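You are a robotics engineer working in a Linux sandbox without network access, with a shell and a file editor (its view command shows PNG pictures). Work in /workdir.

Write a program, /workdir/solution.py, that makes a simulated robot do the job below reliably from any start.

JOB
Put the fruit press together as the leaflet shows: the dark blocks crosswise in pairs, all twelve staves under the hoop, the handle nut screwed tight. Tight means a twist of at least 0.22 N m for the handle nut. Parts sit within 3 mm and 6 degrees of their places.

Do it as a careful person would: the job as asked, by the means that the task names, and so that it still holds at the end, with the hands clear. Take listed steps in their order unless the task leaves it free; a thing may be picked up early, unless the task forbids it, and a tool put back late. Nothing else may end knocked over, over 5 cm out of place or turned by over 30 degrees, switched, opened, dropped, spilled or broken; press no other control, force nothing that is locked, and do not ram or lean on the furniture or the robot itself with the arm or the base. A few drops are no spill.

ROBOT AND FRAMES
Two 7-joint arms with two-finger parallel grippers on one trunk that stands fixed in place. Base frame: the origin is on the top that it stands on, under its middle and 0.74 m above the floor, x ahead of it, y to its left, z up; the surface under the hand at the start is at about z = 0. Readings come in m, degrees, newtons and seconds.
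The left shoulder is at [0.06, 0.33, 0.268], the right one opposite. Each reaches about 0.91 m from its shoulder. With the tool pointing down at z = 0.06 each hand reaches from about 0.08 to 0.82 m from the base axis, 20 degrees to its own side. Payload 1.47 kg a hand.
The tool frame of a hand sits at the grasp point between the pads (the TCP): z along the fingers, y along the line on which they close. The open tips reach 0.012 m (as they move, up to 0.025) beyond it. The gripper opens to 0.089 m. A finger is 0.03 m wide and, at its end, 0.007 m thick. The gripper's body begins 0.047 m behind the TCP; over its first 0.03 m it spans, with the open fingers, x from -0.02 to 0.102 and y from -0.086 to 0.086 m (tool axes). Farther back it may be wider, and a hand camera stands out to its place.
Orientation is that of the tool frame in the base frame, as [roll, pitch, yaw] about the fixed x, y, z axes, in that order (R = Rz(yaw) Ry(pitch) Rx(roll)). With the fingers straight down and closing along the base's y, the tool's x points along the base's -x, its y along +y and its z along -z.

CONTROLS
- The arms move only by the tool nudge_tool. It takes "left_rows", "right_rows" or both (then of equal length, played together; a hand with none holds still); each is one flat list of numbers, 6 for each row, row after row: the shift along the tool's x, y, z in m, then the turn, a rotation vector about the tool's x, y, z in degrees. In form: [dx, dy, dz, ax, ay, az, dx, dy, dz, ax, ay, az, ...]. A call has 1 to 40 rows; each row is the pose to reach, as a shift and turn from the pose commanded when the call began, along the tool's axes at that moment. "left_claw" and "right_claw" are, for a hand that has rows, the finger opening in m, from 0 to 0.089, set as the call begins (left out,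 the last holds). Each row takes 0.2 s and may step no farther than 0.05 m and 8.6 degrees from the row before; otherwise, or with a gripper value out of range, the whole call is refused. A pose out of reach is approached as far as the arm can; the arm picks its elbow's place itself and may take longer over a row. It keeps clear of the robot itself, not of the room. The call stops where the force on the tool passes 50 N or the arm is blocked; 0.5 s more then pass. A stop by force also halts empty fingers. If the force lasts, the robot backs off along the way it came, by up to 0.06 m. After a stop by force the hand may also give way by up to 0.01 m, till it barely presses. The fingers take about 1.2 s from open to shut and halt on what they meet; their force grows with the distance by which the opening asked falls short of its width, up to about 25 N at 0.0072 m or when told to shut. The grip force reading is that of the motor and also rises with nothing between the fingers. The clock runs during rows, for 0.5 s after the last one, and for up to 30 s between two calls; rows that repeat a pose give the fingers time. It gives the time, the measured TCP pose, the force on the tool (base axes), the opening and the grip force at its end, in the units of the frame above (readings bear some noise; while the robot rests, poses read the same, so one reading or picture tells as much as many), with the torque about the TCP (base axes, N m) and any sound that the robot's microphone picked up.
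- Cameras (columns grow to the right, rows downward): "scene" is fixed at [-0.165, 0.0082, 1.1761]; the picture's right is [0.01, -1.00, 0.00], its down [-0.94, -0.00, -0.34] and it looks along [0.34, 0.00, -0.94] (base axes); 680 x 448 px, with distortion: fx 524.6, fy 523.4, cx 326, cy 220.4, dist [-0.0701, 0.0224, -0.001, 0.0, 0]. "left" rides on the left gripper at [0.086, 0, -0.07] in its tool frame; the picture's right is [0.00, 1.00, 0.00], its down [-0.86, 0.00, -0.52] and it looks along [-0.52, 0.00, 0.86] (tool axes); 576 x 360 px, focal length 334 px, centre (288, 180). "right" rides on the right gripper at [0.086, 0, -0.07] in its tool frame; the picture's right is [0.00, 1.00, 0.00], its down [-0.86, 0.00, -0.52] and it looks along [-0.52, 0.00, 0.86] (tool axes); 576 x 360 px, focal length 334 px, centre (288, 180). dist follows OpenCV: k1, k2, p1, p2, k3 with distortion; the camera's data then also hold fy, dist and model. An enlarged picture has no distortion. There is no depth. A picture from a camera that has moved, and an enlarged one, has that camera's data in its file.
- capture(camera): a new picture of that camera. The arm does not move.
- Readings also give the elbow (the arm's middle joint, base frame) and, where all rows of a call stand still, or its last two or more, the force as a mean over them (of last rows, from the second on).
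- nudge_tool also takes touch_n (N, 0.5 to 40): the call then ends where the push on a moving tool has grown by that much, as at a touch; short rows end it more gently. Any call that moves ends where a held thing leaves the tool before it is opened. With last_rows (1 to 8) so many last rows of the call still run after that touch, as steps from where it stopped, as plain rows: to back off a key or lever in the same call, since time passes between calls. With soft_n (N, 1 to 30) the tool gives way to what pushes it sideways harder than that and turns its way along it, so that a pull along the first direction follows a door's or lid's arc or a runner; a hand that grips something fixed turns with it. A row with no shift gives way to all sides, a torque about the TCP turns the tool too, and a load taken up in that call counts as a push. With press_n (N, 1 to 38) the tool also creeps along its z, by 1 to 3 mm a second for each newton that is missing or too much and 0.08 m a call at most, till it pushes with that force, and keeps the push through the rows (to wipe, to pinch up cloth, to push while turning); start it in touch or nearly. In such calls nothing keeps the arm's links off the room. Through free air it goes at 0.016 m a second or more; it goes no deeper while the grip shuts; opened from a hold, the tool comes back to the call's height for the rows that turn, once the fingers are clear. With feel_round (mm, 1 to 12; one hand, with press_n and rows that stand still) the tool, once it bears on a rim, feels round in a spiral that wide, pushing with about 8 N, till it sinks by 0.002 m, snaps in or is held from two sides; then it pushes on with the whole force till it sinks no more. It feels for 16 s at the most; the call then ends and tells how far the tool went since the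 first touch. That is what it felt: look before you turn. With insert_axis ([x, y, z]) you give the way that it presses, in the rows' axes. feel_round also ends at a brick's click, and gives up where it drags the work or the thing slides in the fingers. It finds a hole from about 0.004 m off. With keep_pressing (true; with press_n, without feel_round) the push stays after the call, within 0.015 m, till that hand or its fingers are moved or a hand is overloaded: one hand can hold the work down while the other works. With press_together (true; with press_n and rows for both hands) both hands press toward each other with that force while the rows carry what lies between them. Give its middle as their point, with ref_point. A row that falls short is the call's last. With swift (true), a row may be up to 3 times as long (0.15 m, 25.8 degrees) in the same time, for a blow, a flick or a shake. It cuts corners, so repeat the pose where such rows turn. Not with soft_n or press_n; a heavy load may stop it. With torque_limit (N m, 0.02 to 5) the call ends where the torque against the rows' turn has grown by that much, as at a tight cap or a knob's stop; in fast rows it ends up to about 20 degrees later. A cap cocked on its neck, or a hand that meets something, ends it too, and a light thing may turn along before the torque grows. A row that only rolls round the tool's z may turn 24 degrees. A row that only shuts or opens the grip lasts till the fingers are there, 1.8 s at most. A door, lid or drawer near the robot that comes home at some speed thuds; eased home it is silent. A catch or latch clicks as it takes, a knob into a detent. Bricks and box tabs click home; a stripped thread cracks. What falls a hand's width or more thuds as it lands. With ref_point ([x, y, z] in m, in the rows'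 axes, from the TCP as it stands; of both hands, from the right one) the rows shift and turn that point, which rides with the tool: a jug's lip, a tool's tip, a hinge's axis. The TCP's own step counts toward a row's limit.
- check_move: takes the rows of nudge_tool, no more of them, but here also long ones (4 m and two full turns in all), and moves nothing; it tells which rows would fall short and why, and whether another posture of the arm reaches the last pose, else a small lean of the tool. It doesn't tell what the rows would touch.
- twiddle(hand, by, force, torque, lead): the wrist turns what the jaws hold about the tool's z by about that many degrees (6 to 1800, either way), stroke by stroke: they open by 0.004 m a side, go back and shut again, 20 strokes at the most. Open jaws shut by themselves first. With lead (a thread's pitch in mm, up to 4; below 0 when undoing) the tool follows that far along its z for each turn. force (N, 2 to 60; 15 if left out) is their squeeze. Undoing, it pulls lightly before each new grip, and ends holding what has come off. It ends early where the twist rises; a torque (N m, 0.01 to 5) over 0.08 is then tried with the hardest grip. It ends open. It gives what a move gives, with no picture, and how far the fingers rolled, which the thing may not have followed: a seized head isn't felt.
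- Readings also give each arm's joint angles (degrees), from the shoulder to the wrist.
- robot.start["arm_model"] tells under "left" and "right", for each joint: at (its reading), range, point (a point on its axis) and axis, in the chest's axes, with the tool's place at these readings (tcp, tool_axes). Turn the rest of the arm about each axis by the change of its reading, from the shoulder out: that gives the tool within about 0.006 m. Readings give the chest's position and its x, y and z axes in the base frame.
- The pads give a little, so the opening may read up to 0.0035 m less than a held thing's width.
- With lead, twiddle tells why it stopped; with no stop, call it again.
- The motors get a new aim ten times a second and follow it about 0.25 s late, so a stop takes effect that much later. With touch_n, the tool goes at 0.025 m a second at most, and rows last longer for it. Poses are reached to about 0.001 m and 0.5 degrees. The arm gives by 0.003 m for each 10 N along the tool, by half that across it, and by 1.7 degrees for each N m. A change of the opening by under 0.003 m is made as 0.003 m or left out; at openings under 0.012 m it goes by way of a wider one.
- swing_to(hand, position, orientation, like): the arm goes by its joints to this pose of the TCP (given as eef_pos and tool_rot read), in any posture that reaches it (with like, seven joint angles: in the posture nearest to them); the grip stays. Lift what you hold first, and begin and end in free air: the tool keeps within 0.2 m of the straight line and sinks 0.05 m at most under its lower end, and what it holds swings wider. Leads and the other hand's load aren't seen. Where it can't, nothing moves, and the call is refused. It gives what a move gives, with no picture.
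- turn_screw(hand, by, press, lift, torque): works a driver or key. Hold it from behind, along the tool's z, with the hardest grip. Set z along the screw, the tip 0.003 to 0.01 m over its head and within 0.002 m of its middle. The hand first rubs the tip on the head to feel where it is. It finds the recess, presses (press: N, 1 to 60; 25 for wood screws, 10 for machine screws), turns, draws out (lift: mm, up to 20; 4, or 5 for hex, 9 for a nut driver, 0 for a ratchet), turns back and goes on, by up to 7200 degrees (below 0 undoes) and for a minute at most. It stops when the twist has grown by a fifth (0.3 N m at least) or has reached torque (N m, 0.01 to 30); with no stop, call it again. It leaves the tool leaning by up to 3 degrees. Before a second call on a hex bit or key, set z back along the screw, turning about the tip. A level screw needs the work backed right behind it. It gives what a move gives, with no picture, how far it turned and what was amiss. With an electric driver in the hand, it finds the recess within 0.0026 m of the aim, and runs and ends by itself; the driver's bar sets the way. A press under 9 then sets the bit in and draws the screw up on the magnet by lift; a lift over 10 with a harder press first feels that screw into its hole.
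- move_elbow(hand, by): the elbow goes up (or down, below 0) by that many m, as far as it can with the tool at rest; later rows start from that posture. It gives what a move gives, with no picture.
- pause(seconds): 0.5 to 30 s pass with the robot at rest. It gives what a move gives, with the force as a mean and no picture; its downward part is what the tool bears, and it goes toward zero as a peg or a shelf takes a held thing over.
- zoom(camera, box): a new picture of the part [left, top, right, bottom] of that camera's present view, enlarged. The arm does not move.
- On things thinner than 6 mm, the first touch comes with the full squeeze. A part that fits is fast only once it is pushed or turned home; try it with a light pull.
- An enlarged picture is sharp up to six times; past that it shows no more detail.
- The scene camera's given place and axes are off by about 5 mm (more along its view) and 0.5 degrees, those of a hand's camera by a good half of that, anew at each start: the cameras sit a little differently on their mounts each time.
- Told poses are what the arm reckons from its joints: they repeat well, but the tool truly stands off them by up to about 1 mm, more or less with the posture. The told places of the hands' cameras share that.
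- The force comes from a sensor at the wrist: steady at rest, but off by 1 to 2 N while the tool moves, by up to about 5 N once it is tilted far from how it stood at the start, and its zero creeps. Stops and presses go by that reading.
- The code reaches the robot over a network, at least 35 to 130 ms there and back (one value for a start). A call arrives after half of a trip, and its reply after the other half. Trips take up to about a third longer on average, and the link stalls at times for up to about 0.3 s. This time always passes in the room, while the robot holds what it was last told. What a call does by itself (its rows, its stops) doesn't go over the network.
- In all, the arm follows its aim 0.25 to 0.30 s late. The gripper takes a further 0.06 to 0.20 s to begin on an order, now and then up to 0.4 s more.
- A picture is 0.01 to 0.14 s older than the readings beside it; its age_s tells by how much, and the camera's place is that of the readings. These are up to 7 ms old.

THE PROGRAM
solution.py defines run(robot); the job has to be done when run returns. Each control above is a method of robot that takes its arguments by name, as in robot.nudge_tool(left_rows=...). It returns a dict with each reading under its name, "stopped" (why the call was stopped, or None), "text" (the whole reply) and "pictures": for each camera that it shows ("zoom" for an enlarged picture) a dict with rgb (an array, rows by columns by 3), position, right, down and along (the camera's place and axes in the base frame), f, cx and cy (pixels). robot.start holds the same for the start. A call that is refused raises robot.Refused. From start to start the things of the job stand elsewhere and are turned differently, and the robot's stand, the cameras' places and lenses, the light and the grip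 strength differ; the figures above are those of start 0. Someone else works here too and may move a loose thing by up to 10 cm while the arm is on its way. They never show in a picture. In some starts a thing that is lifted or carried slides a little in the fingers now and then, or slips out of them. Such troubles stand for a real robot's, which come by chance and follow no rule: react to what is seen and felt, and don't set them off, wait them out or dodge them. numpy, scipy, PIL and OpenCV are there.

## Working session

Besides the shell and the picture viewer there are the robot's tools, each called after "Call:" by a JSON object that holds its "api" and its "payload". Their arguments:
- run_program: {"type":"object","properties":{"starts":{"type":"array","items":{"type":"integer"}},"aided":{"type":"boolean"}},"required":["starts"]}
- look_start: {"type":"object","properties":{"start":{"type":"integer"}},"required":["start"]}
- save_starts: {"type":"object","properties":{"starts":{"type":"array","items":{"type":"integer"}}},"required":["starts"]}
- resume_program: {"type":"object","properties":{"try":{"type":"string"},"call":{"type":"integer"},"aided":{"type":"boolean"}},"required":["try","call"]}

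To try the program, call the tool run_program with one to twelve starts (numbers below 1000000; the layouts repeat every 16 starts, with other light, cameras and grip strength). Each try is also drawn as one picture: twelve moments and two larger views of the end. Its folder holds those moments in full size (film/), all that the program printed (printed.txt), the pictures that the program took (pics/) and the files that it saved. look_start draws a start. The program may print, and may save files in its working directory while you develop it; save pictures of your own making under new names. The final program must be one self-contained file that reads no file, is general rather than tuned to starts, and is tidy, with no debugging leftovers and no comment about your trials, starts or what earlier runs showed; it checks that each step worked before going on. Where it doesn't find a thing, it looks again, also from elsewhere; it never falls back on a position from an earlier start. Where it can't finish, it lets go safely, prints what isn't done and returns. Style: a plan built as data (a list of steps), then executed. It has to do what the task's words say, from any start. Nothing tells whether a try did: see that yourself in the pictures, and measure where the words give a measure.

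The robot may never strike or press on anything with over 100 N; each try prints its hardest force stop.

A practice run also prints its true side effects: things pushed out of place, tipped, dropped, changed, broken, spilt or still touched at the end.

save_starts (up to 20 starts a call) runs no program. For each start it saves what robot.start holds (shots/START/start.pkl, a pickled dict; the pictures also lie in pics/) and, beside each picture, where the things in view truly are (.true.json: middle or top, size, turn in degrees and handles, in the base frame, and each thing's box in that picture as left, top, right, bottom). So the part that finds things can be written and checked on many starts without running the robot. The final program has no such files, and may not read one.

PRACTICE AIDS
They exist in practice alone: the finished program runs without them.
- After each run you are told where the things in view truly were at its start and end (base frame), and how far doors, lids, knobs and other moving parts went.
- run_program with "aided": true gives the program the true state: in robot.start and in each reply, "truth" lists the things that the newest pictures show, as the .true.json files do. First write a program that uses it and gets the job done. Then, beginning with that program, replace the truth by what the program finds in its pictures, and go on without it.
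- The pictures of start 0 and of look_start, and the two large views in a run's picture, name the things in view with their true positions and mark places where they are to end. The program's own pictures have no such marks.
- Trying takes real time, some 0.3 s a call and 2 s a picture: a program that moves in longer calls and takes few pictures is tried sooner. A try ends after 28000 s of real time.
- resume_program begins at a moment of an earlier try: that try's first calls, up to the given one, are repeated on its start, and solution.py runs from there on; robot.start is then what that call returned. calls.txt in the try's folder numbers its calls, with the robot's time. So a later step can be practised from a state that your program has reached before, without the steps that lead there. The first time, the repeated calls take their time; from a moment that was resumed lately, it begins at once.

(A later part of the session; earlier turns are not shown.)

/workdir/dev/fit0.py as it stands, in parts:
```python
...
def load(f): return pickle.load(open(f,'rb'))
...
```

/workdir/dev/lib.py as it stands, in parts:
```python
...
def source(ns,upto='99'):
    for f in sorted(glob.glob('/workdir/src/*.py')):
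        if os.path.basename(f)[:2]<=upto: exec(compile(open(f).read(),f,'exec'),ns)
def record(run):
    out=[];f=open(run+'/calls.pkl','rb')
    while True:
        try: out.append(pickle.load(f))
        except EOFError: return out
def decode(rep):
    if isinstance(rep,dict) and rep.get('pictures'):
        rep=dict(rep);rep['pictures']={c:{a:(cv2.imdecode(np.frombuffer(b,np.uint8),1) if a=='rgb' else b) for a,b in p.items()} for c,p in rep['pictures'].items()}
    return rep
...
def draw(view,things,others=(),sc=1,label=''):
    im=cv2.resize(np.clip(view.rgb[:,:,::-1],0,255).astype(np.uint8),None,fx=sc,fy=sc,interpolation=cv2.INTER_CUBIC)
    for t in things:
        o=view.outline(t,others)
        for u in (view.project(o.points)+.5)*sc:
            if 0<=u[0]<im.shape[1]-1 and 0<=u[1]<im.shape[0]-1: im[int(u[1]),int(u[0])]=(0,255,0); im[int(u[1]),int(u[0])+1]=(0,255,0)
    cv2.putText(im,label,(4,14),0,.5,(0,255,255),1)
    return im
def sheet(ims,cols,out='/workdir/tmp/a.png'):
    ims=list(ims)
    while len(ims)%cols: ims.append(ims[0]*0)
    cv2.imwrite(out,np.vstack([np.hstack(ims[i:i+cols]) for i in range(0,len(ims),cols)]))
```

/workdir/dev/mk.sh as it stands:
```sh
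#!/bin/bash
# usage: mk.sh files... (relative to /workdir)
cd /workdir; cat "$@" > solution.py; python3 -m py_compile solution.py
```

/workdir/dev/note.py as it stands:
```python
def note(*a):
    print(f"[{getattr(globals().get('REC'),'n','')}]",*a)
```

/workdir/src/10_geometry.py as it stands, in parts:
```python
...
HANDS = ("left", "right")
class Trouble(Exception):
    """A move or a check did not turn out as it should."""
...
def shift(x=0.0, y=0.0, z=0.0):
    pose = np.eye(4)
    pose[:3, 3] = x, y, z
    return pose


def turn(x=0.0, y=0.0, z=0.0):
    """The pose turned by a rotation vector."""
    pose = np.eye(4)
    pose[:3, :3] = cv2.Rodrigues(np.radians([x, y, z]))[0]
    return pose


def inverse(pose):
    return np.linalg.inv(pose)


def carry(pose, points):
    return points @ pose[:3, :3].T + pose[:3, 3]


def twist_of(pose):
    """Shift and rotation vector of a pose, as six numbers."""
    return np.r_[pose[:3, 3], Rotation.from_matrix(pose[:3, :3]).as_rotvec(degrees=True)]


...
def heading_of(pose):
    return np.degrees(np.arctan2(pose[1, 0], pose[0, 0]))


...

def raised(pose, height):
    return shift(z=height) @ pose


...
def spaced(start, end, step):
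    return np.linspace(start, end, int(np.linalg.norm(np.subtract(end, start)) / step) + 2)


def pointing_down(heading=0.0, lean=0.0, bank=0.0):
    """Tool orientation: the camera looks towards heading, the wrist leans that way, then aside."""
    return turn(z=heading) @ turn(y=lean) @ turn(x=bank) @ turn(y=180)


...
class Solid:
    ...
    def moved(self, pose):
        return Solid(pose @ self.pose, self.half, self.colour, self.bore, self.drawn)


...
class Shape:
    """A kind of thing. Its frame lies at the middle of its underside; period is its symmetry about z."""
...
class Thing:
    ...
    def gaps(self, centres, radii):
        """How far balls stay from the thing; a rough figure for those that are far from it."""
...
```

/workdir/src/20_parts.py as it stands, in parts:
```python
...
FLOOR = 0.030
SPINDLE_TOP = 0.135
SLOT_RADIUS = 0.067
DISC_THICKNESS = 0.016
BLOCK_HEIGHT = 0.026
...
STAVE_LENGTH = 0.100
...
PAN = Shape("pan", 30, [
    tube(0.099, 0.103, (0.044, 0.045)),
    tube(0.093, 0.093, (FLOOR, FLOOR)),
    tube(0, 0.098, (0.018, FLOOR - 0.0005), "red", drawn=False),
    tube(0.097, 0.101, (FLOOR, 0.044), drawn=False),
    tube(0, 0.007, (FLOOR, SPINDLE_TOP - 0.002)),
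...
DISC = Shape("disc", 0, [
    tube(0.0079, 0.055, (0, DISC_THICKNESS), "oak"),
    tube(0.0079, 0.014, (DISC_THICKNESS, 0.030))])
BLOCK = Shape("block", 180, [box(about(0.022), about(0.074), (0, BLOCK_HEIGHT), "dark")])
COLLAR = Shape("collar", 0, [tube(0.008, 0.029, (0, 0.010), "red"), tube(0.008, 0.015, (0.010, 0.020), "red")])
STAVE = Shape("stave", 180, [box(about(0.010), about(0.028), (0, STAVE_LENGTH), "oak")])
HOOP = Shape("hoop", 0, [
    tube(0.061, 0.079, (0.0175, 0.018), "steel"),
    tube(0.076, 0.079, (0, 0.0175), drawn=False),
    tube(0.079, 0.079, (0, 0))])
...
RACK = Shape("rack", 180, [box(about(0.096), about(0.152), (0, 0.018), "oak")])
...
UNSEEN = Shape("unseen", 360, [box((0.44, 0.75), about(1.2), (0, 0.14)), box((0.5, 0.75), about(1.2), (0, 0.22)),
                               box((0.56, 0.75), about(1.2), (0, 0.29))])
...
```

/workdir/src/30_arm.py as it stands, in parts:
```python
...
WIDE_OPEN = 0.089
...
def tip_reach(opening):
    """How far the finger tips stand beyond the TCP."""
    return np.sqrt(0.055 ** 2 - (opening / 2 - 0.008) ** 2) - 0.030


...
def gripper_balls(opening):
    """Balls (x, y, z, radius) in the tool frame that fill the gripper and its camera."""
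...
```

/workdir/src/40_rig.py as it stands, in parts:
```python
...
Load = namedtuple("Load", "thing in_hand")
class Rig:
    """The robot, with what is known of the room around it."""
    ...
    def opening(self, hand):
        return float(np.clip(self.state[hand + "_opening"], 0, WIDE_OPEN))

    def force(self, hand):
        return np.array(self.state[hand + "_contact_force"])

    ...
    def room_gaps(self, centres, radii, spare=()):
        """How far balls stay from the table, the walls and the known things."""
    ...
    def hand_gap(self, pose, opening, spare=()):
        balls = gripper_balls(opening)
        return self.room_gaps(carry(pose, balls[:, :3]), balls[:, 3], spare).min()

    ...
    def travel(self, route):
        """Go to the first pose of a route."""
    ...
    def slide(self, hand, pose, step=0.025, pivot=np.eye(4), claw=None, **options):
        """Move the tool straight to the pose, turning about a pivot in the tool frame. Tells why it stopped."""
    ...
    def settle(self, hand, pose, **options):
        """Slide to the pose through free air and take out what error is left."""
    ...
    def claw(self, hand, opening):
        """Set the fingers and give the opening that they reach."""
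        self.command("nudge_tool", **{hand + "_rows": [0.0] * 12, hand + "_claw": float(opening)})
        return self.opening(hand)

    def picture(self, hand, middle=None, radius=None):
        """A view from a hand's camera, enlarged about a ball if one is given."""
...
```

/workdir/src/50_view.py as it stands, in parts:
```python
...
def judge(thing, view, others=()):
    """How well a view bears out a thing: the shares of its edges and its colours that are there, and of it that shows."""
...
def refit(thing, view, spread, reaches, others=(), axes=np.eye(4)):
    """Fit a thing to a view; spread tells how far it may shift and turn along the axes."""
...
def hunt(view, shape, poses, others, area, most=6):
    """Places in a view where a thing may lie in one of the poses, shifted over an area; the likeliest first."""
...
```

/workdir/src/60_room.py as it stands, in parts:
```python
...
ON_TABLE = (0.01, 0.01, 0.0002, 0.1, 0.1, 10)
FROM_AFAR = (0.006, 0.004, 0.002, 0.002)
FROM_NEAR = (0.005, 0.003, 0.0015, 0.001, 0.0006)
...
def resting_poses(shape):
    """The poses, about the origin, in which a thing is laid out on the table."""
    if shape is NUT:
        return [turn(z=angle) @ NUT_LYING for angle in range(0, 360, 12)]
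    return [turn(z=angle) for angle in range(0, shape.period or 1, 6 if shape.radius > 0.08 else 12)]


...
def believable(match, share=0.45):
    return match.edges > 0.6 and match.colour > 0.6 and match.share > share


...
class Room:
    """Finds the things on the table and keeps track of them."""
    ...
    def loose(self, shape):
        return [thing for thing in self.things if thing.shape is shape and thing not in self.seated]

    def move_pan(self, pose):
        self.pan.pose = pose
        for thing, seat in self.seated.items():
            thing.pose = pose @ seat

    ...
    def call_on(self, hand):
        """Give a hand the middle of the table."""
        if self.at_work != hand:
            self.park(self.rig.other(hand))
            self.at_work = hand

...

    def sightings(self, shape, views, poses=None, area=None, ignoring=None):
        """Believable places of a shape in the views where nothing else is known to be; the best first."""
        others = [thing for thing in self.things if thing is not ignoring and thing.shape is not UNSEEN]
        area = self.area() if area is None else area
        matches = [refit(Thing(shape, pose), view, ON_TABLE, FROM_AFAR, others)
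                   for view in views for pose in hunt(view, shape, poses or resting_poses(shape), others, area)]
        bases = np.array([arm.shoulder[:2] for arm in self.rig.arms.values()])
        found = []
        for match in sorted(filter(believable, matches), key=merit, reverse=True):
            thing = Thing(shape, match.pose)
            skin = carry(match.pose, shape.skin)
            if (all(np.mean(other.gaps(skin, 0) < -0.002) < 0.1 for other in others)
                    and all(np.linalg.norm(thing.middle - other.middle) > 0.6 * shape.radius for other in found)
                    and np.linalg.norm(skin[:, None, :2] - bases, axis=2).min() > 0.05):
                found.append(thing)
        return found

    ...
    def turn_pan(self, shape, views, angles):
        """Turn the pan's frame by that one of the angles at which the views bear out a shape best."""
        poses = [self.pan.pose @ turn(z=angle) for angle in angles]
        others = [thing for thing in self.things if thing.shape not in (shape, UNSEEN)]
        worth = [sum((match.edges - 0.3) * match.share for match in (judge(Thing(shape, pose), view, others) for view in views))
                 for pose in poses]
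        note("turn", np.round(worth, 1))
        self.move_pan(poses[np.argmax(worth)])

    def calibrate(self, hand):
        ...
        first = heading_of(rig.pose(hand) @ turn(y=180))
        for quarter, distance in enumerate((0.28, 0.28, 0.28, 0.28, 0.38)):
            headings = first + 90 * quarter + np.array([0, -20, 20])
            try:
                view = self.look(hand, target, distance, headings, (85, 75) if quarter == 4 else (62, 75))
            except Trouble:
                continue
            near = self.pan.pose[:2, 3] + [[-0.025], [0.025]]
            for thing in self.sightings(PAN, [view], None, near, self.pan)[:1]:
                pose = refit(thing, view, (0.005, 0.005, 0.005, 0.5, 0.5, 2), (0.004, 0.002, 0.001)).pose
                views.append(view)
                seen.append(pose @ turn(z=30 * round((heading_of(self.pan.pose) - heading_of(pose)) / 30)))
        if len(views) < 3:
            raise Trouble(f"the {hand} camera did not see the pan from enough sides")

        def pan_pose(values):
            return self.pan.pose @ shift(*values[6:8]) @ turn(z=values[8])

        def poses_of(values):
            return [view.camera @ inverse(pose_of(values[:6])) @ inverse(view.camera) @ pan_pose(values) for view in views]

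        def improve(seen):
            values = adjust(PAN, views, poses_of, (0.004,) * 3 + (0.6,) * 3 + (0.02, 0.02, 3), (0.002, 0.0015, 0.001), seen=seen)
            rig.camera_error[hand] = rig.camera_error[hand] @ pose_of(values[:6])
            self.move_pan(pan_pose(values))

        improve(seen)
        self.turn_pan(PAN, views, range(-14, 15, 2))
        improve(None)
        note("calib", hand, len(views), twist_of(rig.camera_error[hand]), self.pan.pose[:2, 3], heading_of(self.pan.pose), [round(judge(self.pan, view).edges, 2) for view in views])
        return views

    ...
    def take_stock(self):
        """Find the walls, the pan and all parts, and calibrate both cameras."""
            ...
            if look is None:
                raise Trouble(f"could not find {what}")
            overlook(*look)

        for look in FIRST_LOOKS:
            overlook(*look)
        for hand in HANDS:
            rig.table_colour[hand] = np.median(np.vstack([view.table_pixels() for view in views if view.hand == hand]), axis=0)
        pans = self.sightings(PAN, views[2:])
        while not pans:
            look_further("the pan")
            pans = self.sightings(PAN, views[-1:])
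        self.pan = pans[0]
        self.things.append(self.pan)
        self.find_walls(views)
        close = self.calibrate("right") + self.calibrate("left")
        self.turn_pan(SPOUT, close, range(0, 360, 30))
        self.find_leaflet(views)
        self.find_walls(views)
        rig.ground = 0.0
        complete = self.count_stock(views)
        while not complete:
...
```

Call:
{"api": "run_program", "payload": {"starts": [33,39], "aided": true}}

```text
start 33: the program ran to its end; ended at 66 s after 36 calls; force stops 0; side effects: none; picture: runs/010_start33/film.png
truly, at the start (base frame, m): press pan middle [0.368, -0.07, 0.068], turned -90.0 degrees; oak stave middle [0.465, 0.225, 0.056], turned 2.0 degrees; oak stave middle [0.467, 0.175, 0.056], turned 2.0 degrees; oak stave middle [0.469, 0.125, 0.056], turned 2.0 degrees; oak stave middle [0.521, 0.227, 0.056], turned 2.0 degrees; oak stave middle [0.523, 0.177, 0.056], turned 2.0 degrees; oak stave middle [0.525, 0.127, 0.056], turned 2.0 degrees; oak stave middle [0.46, -0.231, 0.056], turned -13.0 degrees; oak stave middle [0.449, -0.28, 0.056], turned -13.0 degrees; oak stave middle [0.438, -0.329, 0.056], turned -13.0 degrees; oak stave middle [0.515, -0.243, 0.056], turned -13.0 degrees; oak stave middle [0.504, -0.292, 0.056], turned -13.0 degrees; oak stave middle [0.493, -0.341, 0.056], turned -13.0 degrees; dark press block middle [0.362, 0.129, 0.013], turned 96.0 degrees; dark press block middle [0.311, 0.22, 0.013], turned -3.0 degrees; dark press block middle [0.395, 0.403, 0.013], turned -131.0 degrees
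truly, at the end (base frame, m): press pan middle [0.368, -0.07, 0.068], turned -90.0 degrees; oak stave middle [0.465, 0.225, 0.056], turned 2.0 degrees; oak stave middle [0.467, 0.175, 0.056], turned 2.0 degrees; oak stave middle [0.469, 0.125, 0.056], turned 2.0 degrees; oak stave middle [0.521, 0.227, 0.056], turned 2.0 degrees; oak stave middle [0.523, 0.177, 0.056], turned 2.0 degrees; oak stave middle [0.525, 0.127, 0.056], turned 2.0 degrees; oak stave middle [0.46, -0.231, 0.056], turned -13.0 degrees; oak stave middle [0.449, -0.28, 0.056], turned -13.0 degrees; oak stave middle [0.438, -0.329, 0.056], turned -13.0 degrees; oak stave middle [0.515, -0.243, 0.056], turned -13.0 degrees; oak stave middle [0.504, -0.292, 0.056], turned -13.0 degrees; oak stave middle [0.493, -0.341, 0.056], turned -13.0 degrees; dark press block middle [0.362, 0.129, 0.013], turned 96.0 degrees; dark press block middle [0.311, 0.22, 0.013], turned -3.0 degrees; dark press block middle [0.395, 0.403, 0.013], turned -131.0 degrees
[23] turn [2.3 2.2 2.3 2.3 2.3 2.4 2.4 2.7 2.4 2.4 2.3 2.3 2.3 2.2 2.3]
[23] calib right 5 [-0.0015 -0.0022 -0.0005 -0.0824 -0.3599  0.2951] [ 0.3614 -0.0699] -0.45287890057251384 [np.float64(0.79), np.float64(0.84), np.float64(0.84), np.float64(0.84), np.float64(0.9)]
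Traceback (most recent call last):
  File "solution.py", line 1149, in run
    try: _run(REC)
         ~~~~^^^^^
  File "solution.py", line 1123, in run
    rig=Rig(robot);room=Room(rig);room.take_stock()
                                  ~~~~~~~~~~~~~~~^^
  File "solution.py", line 1108, in take_stock
    close = self.calibrate("right") + self.calibrate("left")
                                      ~~~~~~~~~~~~~~^^^^^^^^
  File "solution.py", line 1046, in calibrate
    raise Trouble(f"the {hand} camera did not see the pan from enough sides")
<run_path>.Trouble: the left camera did not see the pan from enough sides

calls 36 real 63 cpu 16

start 39: the program ran to its end; ended at 67 s after 36 calls; force stops 0; side effects: none; picture: runs/010_start39/film.png
truly, at the start (base frame, m): press pan middle [0.29, 0.138, 0.068], turned 179.0 degrees; oak stave middle [0.442, 0.302, 0.056], turned 0.0 degrees; oak stave middle [0.442, 0.252, 0.056], turned 0.0 degrees; oak stave middle [0.442, 0.202, 0.056], turned 0.0 degrees; oak stave middle [0.498, 0.302, 0.056], turned 0.0 degrees; oak stave middle [0.498, 0.252, 0.056], turned 0.0 degrees; oak stave middle [0.498, 0.202, 0.056], turned 0.0 degrees; oak stave middle [0.467, -0.031, 0.056], turned -9.0 degrees; oak stave middle [0.459, -0.081, 0.056], turned -9.0 degrees; oak stave middle [0.452, -0.13, 0.056], turned -9.0 degrees; oak stave middle [0.522, -0.04, 0.056], turned -9.0 degrees; oak stave middle [0.515, -0.089, 0.056], turned -9.0 degrees; oak stave middle [0.507, -0.139, 0.056], turned -9.0 degrees; dark press block middle [0.17, 0.339, 0.013], turned -76.0 degrees; dark press block middle [0.373, 0.386, 0.013], turned 27.0 degrees; dark press block middle [0.196, 0.477, 0.013], turned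 113.0 degrees
truly, at the end (base frame, m): press pan middle [0.29, 0.138, 0.068], turned 179.0 degrees; oak stave middle [0.442, 0.302, 0.056], turned 0.0 degrees; oak stave middle [0.442, 0.252, 0.056], turned 0.0 degrees; oak stave middle [0.442, 0.202, 0.056], turned 0.0 degrees; oak stave middle [0.498, 0.302, 0.056], turned 0.0 degrees; oak stave middle [0.498, 0.252, 0.056], turned 0.0 degrees; oak stave middle [0.498, 0.202, 0.056], turned 0.0 degrees; oak stave middle [0.467, -0.031, 0.056], turned -9.0 degrees; oak stave middle [0.459, -0.081, 0.056], turned -9.0 degrees; oak stave middle [0.452, -0.13, 0.056], turned -9.0 degrees; oak stave middle [0.522, -0.04, 0.056], turned -9.0 degrees; oak stave middle [0.515, -0.089, 0.056], turned -9.0 degrees; oak stave middle [0.507, -0.139, 0.056], turned -9.0 degrees; dark press block middle [0.17, 0.339, 0.013], turned -76.0 degrees; dark press block middle [0.373, 0.386, 0.013], turned 27.0 degrees; dark press block middle [0.196, 0.477, 0.013], turned 113.0 degrees
[25] turn [2.6 2.5 2.6 2.6 2.6 2.7 2.7 3.  2.7 2.7 2.6 2.6 2.6 2.6 2.6]
[25] calib right 5 [-0.0017 -0.0011  0.0041 -0.1904  0.0655  0.3076] [0.2914 0.1452] -0.9266200160619593 [np.float64(0.89), np.float64(0.9), np.float64(0.89), np.float64(0.9), np.float64(0.94)]
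[36] turn [2.5 2.5 2.5 2.5 2.5 2.6 2.6 3.  2.7 2.6 2.5 2.5 2.5 2.5 2.5]
[36] calib left 5 [-0.0019 -0.0018 -0.0006 -0.2466  0.2087  0.1867] [0.2897 0.1465] -0.6492630030482047 [np.float64(0.88), np.float64(0.89), np.float64(0.9), np.float64(0.88), np.float64(0.92)]
[36] turn [-1.  -0.9 -0.9 -1.  -0.7 -0.9 -1.1 -1.  -1.1  0.6 -1.1 -1. ]
[36] leaflet 0.7016382142901421
[36] walls -0.5128454204058459 0.791 [('pole', [0.0, 0.0], 0), ('pan', [0.29, 0.146], -91), ('leaflet', [0.572, 0.104], 0), ('rack', [0.489, -0.086], 171), ('rack', [0.473, 0.251], -1), ('disc', [0.539, 0.451], 0), ('hoop', [0.323, -0.079], 2), ('collar', [0.163, -0.139], 0), ('block', [0.334, 0.312], 81), ('block', [0.171, 0.341], 13), ('block', [0.197, 0.478], 22), ('block', [0.373, 0.387], 118), ('nut', [0.458, -0.22], 88)]
calls 36 real 94 cpu 46
```

```bash
cd /workdir && cat >> dev/lib.py <<'E'
class End(BaseException): pass
class Replay:
    """gives the recorded replies in their order"""
    class Refused(Exception): pass
    def __init__(s,run,upto=10**9):
        s.rec=record(run);s.start=decode(s.rec[0][2]);s.i=0;s.n=0;s.upto=upto
    def __getattr__(s,name):
        def call(**k):
            s.i+=1
            if s.i>=len(s.rec) or s.n>=s.upto or s.rec[s.i][0]!=name:
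                print('replay ends at',s.n,'asked',name,'had',s.rec[s.i][0] if s.i<len(s.rec) else None); raise End
            if isinstance(s.rec[s.i][2],str): raise s.Refused(s.rec[s.i][2])
            s.n+=1; return decode(s.rec[s.i][2])
        return call
def calls(run,a=0,b=10**9):
    n=0
    for name,k,rep in record(run)[1:]:
        n+=isinstance(rep,dict)
        if not a<=n<=b: continue
        if isinstance(rep,str): print(n,name,'REFUSED',rep);continue
        h=k.get('hand') or k.get('camera') or ('left' if 'left_rows' in k else 'right')
        o={a:b for a,b in k.items() if not a.endswith('rows') and a not in('position','orientation','like','hand','camera')}
        if h+'_eef_pos' in rep and name not in('capture','zoom'): print(n,name[:5],h[0],o or '',rep[h+'_eef_pos'],rep[h+'_tool_rot'],'F',rep[h+'_contact_force'],'w',rep[h+'_opening'],rep['clock'],rep['stopped'] or '')
        else: print(n,name,h[0])
E
cat > dev/t.py <<'E'
import sys;sys.path.insert(0,'/workdir/dev')
from lib import *
source(globals());exec(open('dev/note.py').read())
REC=Replay('runs/010_start33');rig=Rig(REC);room=Room(rig)
old=Room.sightings;ims=[]
def sg(self,shape,views,poses=None,area=None,ignoring=None):
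    r=old(self,shape,views,poses,area,ignoring)
    if area is not None:
        v=views[0];o=[t for t in self.things if t is not ignoring and t.shape is not UNSEEN]
        ms=[refit(Thing(shape,p),v,ON_TABLE,FROM_AFAR,o) for p in hunt(v,shape,resting_poses(shape),o,area)]
        print(len(r),[np.round(m[1:],2) for m in ms]);ims.append(draw(v,[Thing(shape,m.pose) for m in ms]))
    return r
Room.sightings=sg
try: room.take_stock()
except Trouble as e: print(e)
sheet(ims[-6:],3)
E
python3 dev/t.py
```

```text
1 [array([0.84, 0.96, 1.  ])]
1 [array([0.9 , 0.95, 1.  ])]
1 [array([0.83, 0.95, 1.  ])]
1 [array([0.91, 0.94, 1.  ])]
1 [array([0.91, 0.91, 1.  ])]
[23] turn [2.3 2.2 2.3 2.3 2.3 2.4 2.4 2.7 2.4 2.4 2.3 2.3 2.3 2.2 2.3]
[23] calib right 5 [-0.0015 -0.0022 -0.0005 -0.0824 -0.3599  0.2951] [ 0.3614 -0.0699] -0.45287890057251384 [np.float64(0.79), np.float64(0.84), np.float64(0.84), np.float64(0.84), np.float64(0.9)]
0 [array([0.56, 0.93, 1.  ])]
0 [array([0.56, 0.93, 1.  ])]
0 [array([0.55, 0.95, 1.  ])]
0 [array([0.58, 0.94, 1.  ])]
1 [array([0.69, 0.89, 1.  ])]
the left camera did not see the pan from enough sides
```

View /workdir/tmp/a.png

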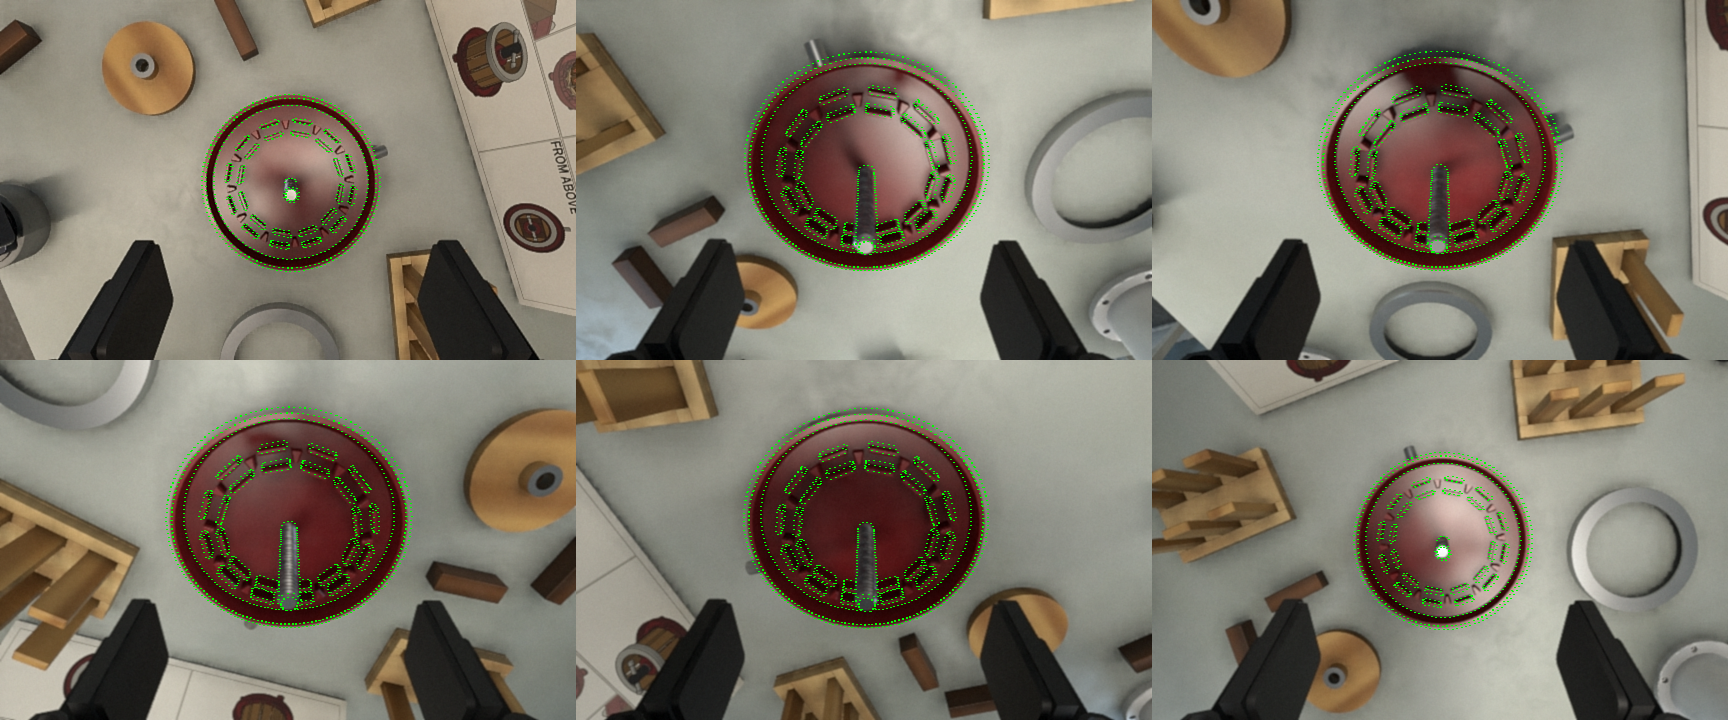

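```bash
cd /workdir && python3 - <<'E'
s=open('src/60_room.py').read()
s=s.replace('''            for thing in self.sightings(PAN, [view], None, near, self.pan)[:1]:
                pose = refit(thing, view, (0.005, 0.005, 0.005, 0.5, 0.5, 2), (0.004, 0.002, 0.001)).pose
                views.append(view)
                seen.append(pose @ turn(z=30 * round((heading_of(self.pan.pose) - heading_of(pose)) / 30)))
''','''            matches = [refit(Thing(PAN, pose), view, UNCALIBRATED, (0.003, 0.003, 0.002, 0.001))
                       for height in spaced(-0.015, 0.015, 0.006)
                       for pose in hunt(view, PAN, [shift(z=height) @ turn(z=heading_of(self.pan.pose))], [], near, 1)]
            for match in sorted(filter(believable, matches), key=merit)[-1:]:
                views.append(view)
                seen.append(match.pose)
''')
s=s.replace("FROM_AFAR = (0.006, 0.004, 0.002, 0.002)","UNCALIBRATED = (0.01, 0.01, 0.008, 0.4, 0.4, 3)\nFROM_AFAR = (0.005, 0.003, 0.002, 0.002)")
s=s.replace("(0.004,) * 3 + (0.6,) * 3","(0.004, 0.004, 0.008) + (0.6,) * 3")
s=s.replace("def sightings(self, shape, views, poses=None, area=None, ignoring=None):","def sightings(self, shape, views, poses=None, area=None, ignoring=None, spread=ON_TABLE):")
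s=s.replace("refit(Thing(shape, pose), view, ON_TABLE, FROM_AFAR, others)","refit(Thing(shape, pose), view, spread, FROM_AFAR, others)")
s=s.replace("self.sightings(PAN, views[2:])","self.sightings(PAN, views[2:], spread=UNCALIBRATED)").replace("self.sightings(PAN, views[-1:])","self.sightings(PAN, views[-1:], spread=UNCALIBRATED)")
s=s.replace("self.pan = pans[0]\n","self.pan = Thing(PAN, levelled(pans[0].pose))\n")
s=s.replace("[round(judge(self.pan, view).edges, 2) for view in views]","np.round([judge(self.pan, view).edges for view in views], 2)").replace("heading_of(self.pan.pose), np.round","round(heading_of(self.pan.pose), 1), np.round")
s=s.replace('''        note("turn", np.round(worth, 1))\n''','''        note("turn", shape.name, np.round(np.sort(worth)[-3:], 1))\n''')
open('src/60_room.py','w').write(s)
s=open('src/10_geometry.py').read()
s=s.replace('''def raised(''','''def levelled(pose, height=0.0):
    return shift(*pose[:2, 3], height) @ turn(z=heading_of(pose))


def raised(''')
open('src/10_geometry.py','w').write(s)
E
cat > dev/t.py <<'E'
import sys;sys.path.insert(0,'/workdir/dev')
from lib import *
source(globals());exec(open('dev/note.py').read())
REC=Replay(sys.argv[1]);rig=Rig(REC);room=Room(rig)
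try: room.take_stock()
except Trouble as e: print(e)
E
python3 dev/t.py runs/010_start33 & python3 dev/t.py runs/010_start39 | grep calib; wait
```

```text
[23] turn pan [2.4 2.4 2.7]
[23] calib right 5 [-0.0014 -0.0022 -0.0005 -0.0817 -0.3658  0.2954] [ 0.3614 -0.0699] -0.5 [0.79 0.84 0.83 0.83 0.91]
[36] turn pan [2.  2.  2.3]
[36] calib left 5 [-0.0001 -0.0014 -0.0073  0.1816 -0.0954 -0.5549] [ 0.3598 -0.0694] 0.4 [0.81 0.73 0.78 0.78 0.73]
[36] turn spout [-0.9 -0.8  0.2]
[36] leaflet 0.8930309377610683
[36] walls -0.7107242952238997 0.785 [('pole', [0.0, 0.0], 0), ('pan', [0.36, -0.069], 0), ('leaflet', [0.597, -0.117], 0), ('rack', [0.495, 0.178], 3), ('rack', [0.477, -0.286], 167), ('disc', [0.247, 0.119], 0), ('hoop', [0.268, -0.293], 1), ('collar', [0.236, -0.461], 0), ('block', [0.396, 0.404], 139), ('block', [0.31, 0.221], 87), ('block', [0.366, 0.129], 5), ('block', [0.089, 0.199], 107), ('nut', [0.459, -0.466], -126)]
[25] calib right 5 [-0.0016 -0.0012  0.0043 -0.192   0.0528  0.306 ] [0.2914 0.1452] -0.9 [0.88 0.9  0.91 0.92 0.94]
[36] calib left 5 [-0.0019 -0.0019 -0.0004 -0.2614  0.2012  0.1889] [0.2897 0.1465] -0.7 [0.88 0.89 0.9  0.87 0.92]
```

```bash
cd /workdir && cat > src/70_work.py <<'E'
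# ---------------------------------------------------------------- handling the parts

Grip = namedtuple("Grip", "pose width approach release")
Choice = namedtuple("Choice", "cost hand thing grip source goal")
IN_FINGERS = (0.002, 0.0004, 0.002, 0.5, 2.5, 0.5)
PAN_IN_PLACE = (0.002, 0.002, 0.0005, 0.15, 0.15, 0.5)
OVER_PRESS = 0.152


def grip(tips, width, approach, release, heading=0.0, lean=0.0, bank=0.0, corner=0.0):
    """A grip in a part's frame, with the finger tips (or a point aside from their middle) at a place."""
    pose = shift(*tips) @ pointing_down(heading, lean, bank) @ shift(corner, 0, -tip_reach(width))
    return Grip(pose, width, approach, release)


GRIPS = {
    DISC: [grip((0, 0, DISC_THICKNESS + 0.0015), 0.028, 0.05, 0.042, lean=lean, corner=0.016) for lean in (40, 32)],
    BLOCK: [grip((0, 0, 0.008), 0.074, WIDE_OPEN, WIDE_OPEN, lean=lean) for lean in (12, -12)],
    COLLAR: [grip((0, 0, 0.0115), 0.030, 0.052, 0.044)],
    STAVE: [grip((0, 0, STAVE_LENGTH - 0.026), 0.010, 0.03, 0.02, heading=90)],
    HOOP: [grip((0.069, 0, 0.0025), 0.020, 0.042, 0.03, heading=heading) for heading in (90, -90)]}


def alike(shape, pose, step=30):
    """The poses that look the same as this one."""
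    return [pose @ turn(z=angle) for angle in range(0, 360, shape.period or step)]


class Worker:
    """Takes parts up and puts them in their places."""

    def __init__(self, rig, room):
        self.rig, self.room = rig, room

    def descent(self, hand, pose, opening, height, spare, with_other=True):
        """The route by which the tool comes straight down to a pose, if there is room for it."""
        rig = self.rig
        gap = min(rig.hand_gap(raised(pose, lift), opening, spare) for lift in (0, 0.02, 0.05))
        route = rig.route(hand, [raised(pose, height), pose], with_other) if gap > 0 else None
        balls = gripper_balls(opening)
        rig.ground -= 1
        gap = rig.room_gaps(carry(pose, balls[:, :3]), balls[:, 3], spare).min()
        rig.ground += 1
        return route and route._replace(cost=route.cost + 30 * max(0, 0.015 - gap))

    def choose(self, shape, seats):
        """The cheapest choice of hand, part, grip and seat."""
        rig, room, choices = self.rig, self.room, []
        for hand in HANDS:
            for hold in GRIPS[shape]:
                sources = []
                for thing in room.loose(shape):
                    for pose in alike(shape, thing.pose):
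                        route = self.descent(hand, pose @ hold.pose, hold.approach, 0.09, [thing], False)
                        sources += [(route.cost, thing, pose)] if route else []
                goals = []
                for seat in seats if sources else ():
                    for goal in alike(shape, seat):
                        route = self.descent(hand, room.pan.pose @ goal @ hold.pose, hold.release, OVER_PRESS - goal[2, 3], [], False)
                        goals += [(route.cost, goal)] if route else []
                if goals:
                    (one, thing, source), (other, goal) = (min(options, key=lambda option: option[0]) for options in (sources, goals))
                    choices.append(Choice(one + other + 0.4 * (hand != room.at_work), hand, thing, hold, source, goal))
        if not choices:
            raise Trouble(f"no hand can bring a {shape.name} to its place")
        return min(choices, key=lambda choice: choice.cost)

    def group_of(self, thing):
        """The things that stand and move together with this one."""
        for rack in self.room.loose(RACK) if thing.shape is STAVE else ():
            staves = [stave for stave in self.room.loose(STAVE) if rack.gaps(stave.pose[None, :3, 3], 0)[0] < 0]
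            if thing in staves:
                return [rack] + staves
        return [thing]

    def examine(self, hand, thing):
        """Look at a thing from where the hand is and correct its pose."""
        group = self.group_of(thing)
        first, others = group[0], [other for other in self.rig.things if other not in group]
        whole = Thing(Shape(first.shape.name, 360, [solid.moved(inverse(first.pose) @ member.pose)
                                                    for member in group for solid in member.shape.solids]), first.pose)
        view = self.rig.picture(hand, whole.middle, whole.shape.radius + 0.015)
        match = refit(whole, view, (0.003, 0.003, 0.0003, 0.3, 0.3, 3), FROM_NEAR, others)
        note("examine", thing.shape.name, show(inverse(first.pose) @ match.pose), np.round(match[1:], 2))
        if not believable(match, 0.3):
            raise Trouble(f"the {thing.shape.name} is not where it was")
        change = match.pose @ inverse(first.pose)
        for member in group:
            member.pose = change @ member.pose

    def pick(self, hand, thing, hold, source):
        rig = self.rig
        self.room.call_on(hand)
        thing.pose = source
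        if abs(rig.opening(hand) - hold.approach) > 0.004:
            rig.claw(hand, hold.approach)
        route = self.descent(hand, thing.pose @ hold.pose, hold.approach, 0.09, [thing])
        rig.travel(route)
        self.examine(hand, thing)
        pose = thing.pose @ hold.pose
        rig.slide(hand, raised(pose, 0.035))
        stopped = rig.slide(hand, pose, step=0.005, touch_n=8)
        note("down", show(inverse(pose) @ rig.pose(hand)), stopped)
        if stopped:
            raise Trouble(f"the fingers met something at the {thing.shape.name}")
        width = rig.claw(hand, 0)
        note("width", width, rig.force(hand))
        if not -0.005 < width - hold.width < 0.003:
            raise Trouble(f"the fingers missed the {thing.shape.name}")
        rig.load[hand] = Load(thing, inverse(hold.pose))
        rig.things.remove(thing)
        stopped = rig.slide(hand, raised(pose, 0.025), step=0.008) or rig.slide(hand, raised(pose, 0.12))
        note("lifted", rig.opening(hand), rig.force(hand), stopped)

    def look_at_load(self, hand):
        rig, (thing, in_hand) = self.rig, self.rig.load[hand]
        thing.pose = rig.pose(hand) @ in_hand
        view = rig.picture(hand)
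        match = refit(thing, view, IN_FINGERS, (0.003, 0.002, 0.001, 0.0006, 0.0004), axes=view.tool)
        note("in hand", show(inverse(thing.pose) @ match.pose), np.round(match[1:], 2))
        thing.pose = match.pose
        rig.load[hand] = Load(thing, inverse(view.tool) @ match.pose)
        return view

    def look_at_pan(self, view, others=()):
        pan = self.room.pan
        match = refit(pan, view, PAN_IN_PLACE, (0.003, 0.002, 0.001, 0.001), self.rig.things + list(others))
        note("pan", show(inverse(pan.pose) @ match.pose), np.round(match[1:], 2))
        if believable(match, 0.15):
            self.room.move_pan(levelled(match.pose, 0))
            return match.pose
        return pan.pose

    def place(self, hand, hold, goal, mouth):
        rig, room, thing = self.rig, self.room, self.rig.load[hand].thing
        rig.travel(self.descent(hand, room.pan.pose @ goal @ hold.pose, hold.release, OVER_PRESS - goal[2, 3], []))
        pan = self.look_at_pan(self.look_at_load(hand), [thing])
        seat = pan @ goal @ inverse(rig.load[hand].in_hand)
        rig.settle(hand, raised(seat, OVER_PRESS - goal[2, 3] - 0.005))
        if mouth < OVER_PRESS - 0.02:
            rig.settle(hand, raised(seat, mouth + 0.008 - goal[2, 3]))
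        self.look_at_pan(self.look_at_load(hand), [thing])
        stopped = rig.slide(hand, raised(seat, -0.004), step=0.005, touch_n=6)
        note("seat", show(inverse(seat @ rig.load[hand].in_hand) @ rig.pose(hand) @ rig.load[hand].in_hand), rig.force(hand), stopped)
        rig.claw(hand, hold.release)
        rig.load[hand] = None
        thing.pose = room.pan.pose @ goal
        room.seated[thing] = goal
        rig.things.append(thing)
        rig.slide(hand, shift(z=0.2 - min(carry(rig.pose(hand), gripper_balls(hold.release)[:, :3])[:, 2])) @ rig.pose(hand))
        view = rig.picture(hand)
        self.look_at_pan(view)
        match = refit(thing, view, (0.002, 0.002, 0.002, 1, 1, 2), FROM_NEAR, rig.things)
        note("placed", show(inverse(thing.pose) @ match.pose), np.round(match[1:], 2))

    def fit_part(self, shape, seats, mouth):
        taken = [seat[:3, 3] for thing, seat in self.room.seated.items() if thing.shape is shape]
        free = [seat for seat in seats if all(np.linalg.norm(seat[:3, 3] - place) > 0.005 for place in taken)]
        choice = self.choose(shape, free)
        note("==", shape.name, choice.hand, round(choice.cost, 2))
        self.pick(choice.hand, choice.thing, choice.grip, choice.source)
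        self.place(choice.hand, choice.grip, choice.goal, mouth)


E
cat >> dev/note.py <<'E'
def show(p):
    t=twist_of(p); return '('+' '.join(f'{v*1000:.1f}' for v in t[:3])+' | '+' '.join(f'{v:.1f}' for v in t[3:])+')'
E
cat > dev/p_a.py <<'E'
def run(robot):
    rig=Rig(robot);room=Room(rig);room.take_stock();w=Worker(rig,room)
    z=FLOOR+DISC_THICKNESS
    w.fit_part(DISC,[shift(z=FLOOR)],SPINDLE_TOP)
    for lay in (0,0,1,1):
        w.fit_part(BLOCK,[turn(z=90*lay)@shift(x,0,z+lay*BLOCK_HEIGHT) for x in(-.029,.029)],z+lay*BLOCK_HEIGHT+.01)
    w.fit_part(COLLAR,[shift(z=z+2*BLOCK_HEIGHT)],SPINDLE_TOP)
    for k in range(12):
        w.fit_part(STAVE,[turn(z=a)@shift(SLOT_RADIUS,0,FLOOR) for a in range(0,360,30)],.045)
    w.fit_part(HOOP,[shift(z=.115)],.132)
E
dev/mk.sh src/[1-7]* dev/note.py dev/p_a.py dev/rec.py
```

```text
(no output)
```

Call:
{"api": "run_program", "payload": {"starts": [33,39], "aided": true}}

```text
start 33: the program ran to its end; ended at 233 s after 119 calls; force stops 0; side effects: none; picture: runs/011_start33/film.png
truly, at the start (base frame, m): press pan middle [0.368, -0.07, 0.068], turned -90.0 degrees; oak stave middle [0.465, 0.225, 0.056], turned 2.0 degrees; oak stave middle [0.467, 0.175, 0.056], turned 2.0 degrees; oak stave middle [0.469, 0.125, 0.056], turned 2.0 degrees; oak stave middle [0.521, 0.227, 0.056], turned 2.0 degrees; oak stave middle [0.523, 0.177, 0.056], turned 2.0 degrees; oak stave middle [0.525, 0.127, 0.056], turned 2.0 degrees; oak stave middle [0.46, -0.231, 0.056], turned -13.0 degrees; oak stave middle [0.449, -0.28, 0.056], turned -13.0 degrees; oak stave middle [0.438, -0.329, 0.056], turned -13.0 degrees; oak stave middle [0.515, -0.243, 0.056], turned -13.0 degrees;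 oak stave middle [0.504, -0.292, 0.056], turned -13.0 degrees; oak stave middle [0.493, -0.341, 0.056], turned -13.0 degrees; dark press block middle [0.362, 0.129, 0.013], turned 96.0 degrees; dark press block middle [0.311, 0.22, 0.013], turned -3.0 degrees; dark press block middle [0.395, 0.403, 0.013], turned -131.0 degrees
truly, at the end (base frame, m): press pan middle [0.368, -0.07, 0.068], turned -90.0 degrees; oak stave middle [0.465, 0.225, 0.056], turned 2.0 degrees; oak stave middle [0.467, 0.175, 0.056], turned 2.0 degrees; oak stave middle [0.469, 0.125, 0.056], turned 2.0 degrees; oak stave middle [0.521, 0.227, 0.056], turned 2.0 degrees; oak stave middle [0.523, 0.177, 0.056], turned 2.0 degrees; oak stave middle [0.525, 0.127, 0.056], turned 2.0 degrees; oak stave middle [0.46, -0.231, 0.056], turned -13.0 degrees; oak stave middle [0.449, -0.28, 0.056], turned -13.0 degrees; oak stave middle [0.438, -0.329, 0.056], turned -13.0 degrees; oak stave middle [0.515, -0.243, 0.056], turned -13.0 degrees; oak stave middle [0.504, -0.292, 0.056], turned -13.0 degrees; oak stave middle [0.493, -0.341, 0.056], turned -13.0 degrees; dark press block middle [0.357, -0.095, 0.074], turned 1.0 degrees; dark press block middle [0.392, -0.069, 0.059], turned 90.0 degrees; dark press block middle [0.402, 0.419, 0.013], turned -128.0 degrees
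topped in row 4 (left hand): the force on the tool changed by as much as was asked; the commanded pose now lies on the row's line, as far along as the tool got
[76] pan (-0.2 0.0 0.4 | -0.0 0.2 0.0) [0.71 0.89 0.81]
[76] placed (2.6 1.0 1.2 | -0.0 0.1 -0.2) [0.28 0.41 0.86]
[76] == block left 0.48
[78] examine block (0.1 4.5 -0.4 | -0.1 0.5 0.4) [0.81 1.   1.  ]
[80] down (0.3 -0.5 -0.4 | 0.0 0.2 -0.0) None
[81] width 0.074 [-0.6  0.1  0.5]
[83] lifted 0.074 [-0.7 -0.1 -0.2] None
[87] in hand (2.5 -0.2 -2.5 | -0.1 -0.2 0.1) [0.99 0.99 0.82]
[87] pan (-0.1 0.1 0.1 | 0.0 0.2 -0.0) [0.72 0.98 0.71]
[94] in hand (0.7 -0.0 0.0 | 0.0 -0.8 0.1) [0.94 0.99 0.83]
[94] pan (0.2 -0.3 -0.4 | 0.1 0.2 0.0) [0.67 0.98 0.6 ]
[95] seat (0.3 0.2 -2.1 | 0.2 -0.3 -0.1) [-0.5 -0.3  0.9] stopped in row 6 (left hand): the force on the tool changed by as much as was asked; the commanded pose now lies on the row's line, as far along as the tool got
[98] pan (-0.2 0.3 0.2 | -0.0 0.1 -0.1) [0.7  0.95 0.77]
[98] placed (-1.6 -0.8 -2.9 | -0.0 0.2 0.2) [0.94 0.94 0.77]
[98] == block left 0.63
[100] examine block (-1.0 0.2 -0.3 | 0.0 -0.0 0.8) [0.76 1.   1.  ]
[102] down (-0.2 0.1 -0.2 | -0.0 0.1 -0.3) None
[103] width 0.074 [-1.5 -0.4  4.2]
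[105] lifted 0.074 [-0.7 -0.3 -0.2] None
[109] in hand (0.9 0.4 -6.1 | 0.0 4.3 0.0) [0.91 1.   0.88]
[109] pan (-1.0 0.7 0.6 | -0.0 0.1 0.1) [0.72 0.89 0.63]
[114] in hand (0.6 0.1 -0.5 | 0.1 0.1 0.1) [0.79 0.91 0.88]
[114] pan (-0.0 -0.1 0.0 | 0.0 0.1 -0.1) [0.85 0.94 0.51]
[115] seat (-0.7 0.1 -4.4 | -0.1 -0.0 -0.1) [-0.5  0.1 -0.2] None
[118] pan (0.0 0.1 0.7 | 0.0 0.1 0.1) [0.71 0.88 0.72]
[118] placed (-2.8 -0.1 -0.8 | -0.1 -0.2 0.7) [0.4  0.92 0.88]
[118] == block right 2.43
Traceback (most recent call last):
  File "solution.py", line 1330, in run
    try: _run(REC)
         ~~~~^^^^^
  File "solution.py", line 1300, in run
    w.fit_part(BLOCK,[turn(z=90*lay)@shift(x,0,z+lay*BLOCK_HEIGHT) for x in(-.029,.029)],z+lay*BLOCK_HEIGHT+.01)
    ~~~~~~~~~~^^^^^^^^^^^^^^^^^^^^^^^^^^^^^^^^^^^^^^^^^^^^^^^^^^^^^^^^^^^^^^^^^^^^^^^^^^^^^^^^^^^^^^^^^^^^^^^^^^
  File "solution.py", line 1287, in fit_part
    self.pick(choice.hand, choice.thing, choice.grip, choice.source)
    ~~~~~~~~~^^^^^^^^^^^^^^^^^^^^^^^^^^^^^^^^^^^^^^^^^^^^^^^^^^^^^^^
  File "solution.py", line 1224, in pick
    rig.travel(route)
    ~~~~~~~~~~^^^^^^^
  File "solution.py", line 573, in travel
    raise Trouble("out of reach")
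<run_path>.Trouble: out of reach

calls 119 real 267 cpu 65

start 39: the program ran to its end; ended at 220 s after 105 calls; force stops 0; side effects: none; picture: runs/011_start39/film.png
truly, at the start (base frame, m): press pan middle [0.29, 0.138, 0.068], turned 179.0 degrees; oak stave middle [0.442, 0.302, 0.056], turned 0.0 degrees; oak stave middle [0.442, 0.252, 0.056], turned 0.0 degrees; oak stave middle [0.442, 0.202, 0.056], turned 0.0 degrees; oak stave middle [0.498, 0.302, 0.056], turned 0.0 degrees; oak stave middle [0.498, 0.252, 0.056], turned 0.0 degrees; oak stave middle [0.498, 0.202, 0.056], turned 0.0 degrees; oak stave middle [0.467, -0.031, 0.056], turned -9.0 degrees; oak stave middle [0.459, -0.081, 0.056], turned -9.0 degrees; oak stave middle [0.452, -0.13, 0.056], turned -9.0 degrees; oak stave middle [0.522, -0.04, 0.056], turned -9.0 degrees; oak stave middle [0.515, -0.089, 0.056], turned -9.0 degrees; oak stave middle [0.507, -0.139, 0.056], turned -9.0 degrees; dark press block middle [0.17, 0.339, 0.013], turned -76.0 degrees; dark press block middle [0.373, 0.386, 0.013], turned 27.0 degrees; dark press block middle [0.196, 0.477, 0.013], turned 113.0 degrees
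truly, at the end (base frame, m): press pan middle [0.29, 0.138, 0.068], turned 179.0 degrees; oak stave middle [0.442, 0.302, 0.056], turned 0.0 degrees; oak stave middle [0.442, 0.202, 0.056], turned 0.0 degrees; oak stave middle [0.498, 0.302, 0.056], turned 0.0 degrees; oak stave middle [0.498, 0.252, 0.056], turned 0.0 degrees; oak stave middle [0.498, 0.202, 0.056], turned 0.0 degrees; oak stave middle [0.467, -0.031, 0.056], turned -9.0 degrees; oak stave middle [0.459, -0.081, 0.056], turned -9.0 degrees; oak stave middle [0.452, -0.13, 0.056], turned -9.0 degrees; oak stave middle [0.522, -0.04, 0.056], turned -9.0 degrees; oak stave middle [0.515, -0.089, 0.056], turned -9.0 degrees; oak stave middle [0.507, -0.139, 0.056], turned -9.0 degrees; dark press block middle [0.17, 0.339, 0.013], turned -76.0 degrees; dark press block middle [0.29, 0.116, 0.059], turned 0.0 degrees; dark press block middle [0.269, 0.427, 0.013], turned 113.0 degrees; dark press block middle [0.291, 0.173, 0.059], turned -1.0 degrees
anded pose now lies on the row's line, as far along as the tool got
[54] pan (0.0 0.0 0.5 | 0.0 -0.0 -0.1) [0.91 0.94 0.55]
[54] placed (0.2 0.4 1.6 | -0.1 0.1 -0.0) [0.99 0.94 0.52]
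[54] == block left 0.45
[59] examine block (1.3 -0.7 -0.6 | -0.0 -0.8 -0.7) [1.   0.99 1.  ]
[61] down (0.0 0.3 -0.4 | -0.1 -0.3 0.2) None
[62] width 0.074 [-0.3 -0.2  0.3]
[64] lifted 0.074 [ 0.1 -0.1 -0.5] None
[68] in hand (1.0 0.1 -3.4 | 0.0 5.0 0.1) [0.98 0.94 0.76]
[68] pan (-1.0 -0.1 0.6 | -0.0 0.0 0.1) [0.86 0.91 0.64]
[74] in hand (1.1 -0.2 -0.3 | -0.0 -0.4 0.0) [0.71 0.6  0.87]
[74] pan (-0.0 0.1 0.6 | -0.0 -0.1 0.0) [0.95 0.94 0.48]
[75] seat (1.2 -0.4 2.6 | -0.1 -0.1 -0.1) [ 0.5 -1.  -0.4] stopped in row 6 (left hand): the force on the tool changed by as much as was asked; the commanded pose now lies on the row's line, as far along as the tool got
[78] pan (-0.1 -0.1 0.6 | -0.0 -0.1 0.1) [0.87 0.87 0.74]
[78] placed (2.4 0.1 -2.1 | -0.0 -0.1 0.5) [0.91 0.99 0.69]
[78] == block right 1.18
[81] examine block (1.1 1.6 -0.4 | -0.0 0.7 -0.2) [0.76 1.   1.  ]
[83] down (0.4 -0.0 0.2 | 0.1 -0.1 0.0) None
[84] width 0.074 [0.1 0.  0.5]
[86] lifted 0.074 [ 0.2 -0.3 -0.4] None
[90] in hand (0.2 0.2 -4.8 | -0.1 2.8 0.2) [0.86 0.95 0.89]
[90] pan (3.1 2.4 0.3 | -0.0 0.1 0.2) [0.91 0.88 0.61]
[95] in hand (0.9 -0.1 0.2 | 0.0 -0.6 -0.0) [0.74 0.63 0.87]
[95] pan (0.1 0.1 0.2 | 0.0 0.0 0.0) [0.97 0.95 0.46]
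[96] seat (0.1 -0.2 -3.9 | 0.1 0.3 0.1) [ 0.4 -0.4 -0.5] None
[99] pan (-0.4 0.0 0.3 | 0.0 0.0 -0.0) [0.9  0.92 0.76]
[99] placed (-0.8 -1.2 -1.9 | -0.0 0.1 0.2) [0.9  0.98 0.79]
[99] == block left 1.69
[102] examine block (0.8 1.1 -0.7 | -0.0 -0.1 0.8) [0.77 0.93 1.  ]
[104] down (-0.2 0.1 0.5 | -0.1 0.1 0.2) None
[105] width 0.0 [-1.6 -0.5 11.1]
Traceback (most recent call last):
  File "solution.py", line 1330, in run
    try: _run(REC)
         ~~~~^^^^^
  File "solution.py", line 1300, in run
    w.fit_part(BLOCK,[turn(z=90*lay)@shift(x,0,z+lay*BLOCK_HEIGHT) for x in(-.029,.029)],z+lay*BLOCK_HEIGHT+.01)
    ~~~~~~~~~~^^^^^^^^^^^^^^^^^^^^^^^^^^^^^^^^^^^^^^^^^^^^^^^^^^^^^^^^^^^^^^^^^^^^^^^^^^^^^^^^^^^^^^^^^^^^^^^^^^
  File "solution.py", line 1287, in fit_part
    self.pick(choice.hand, choice.thing, choice.grip, choice.source)
    ~~~~~~~~~^^^^^^^^^^^^^^^^^^^^^^^^^^^^^^^^^^^^^^^^^^^^^^^^^^^^^^^
  File "solution.py", line 1235, in pick
    raise Trouble(f"the fingers missed the {thing.shape.name}")
<run_path>.Trouble: the fingers missed the block

calls 105 real 252 cpu 64
```

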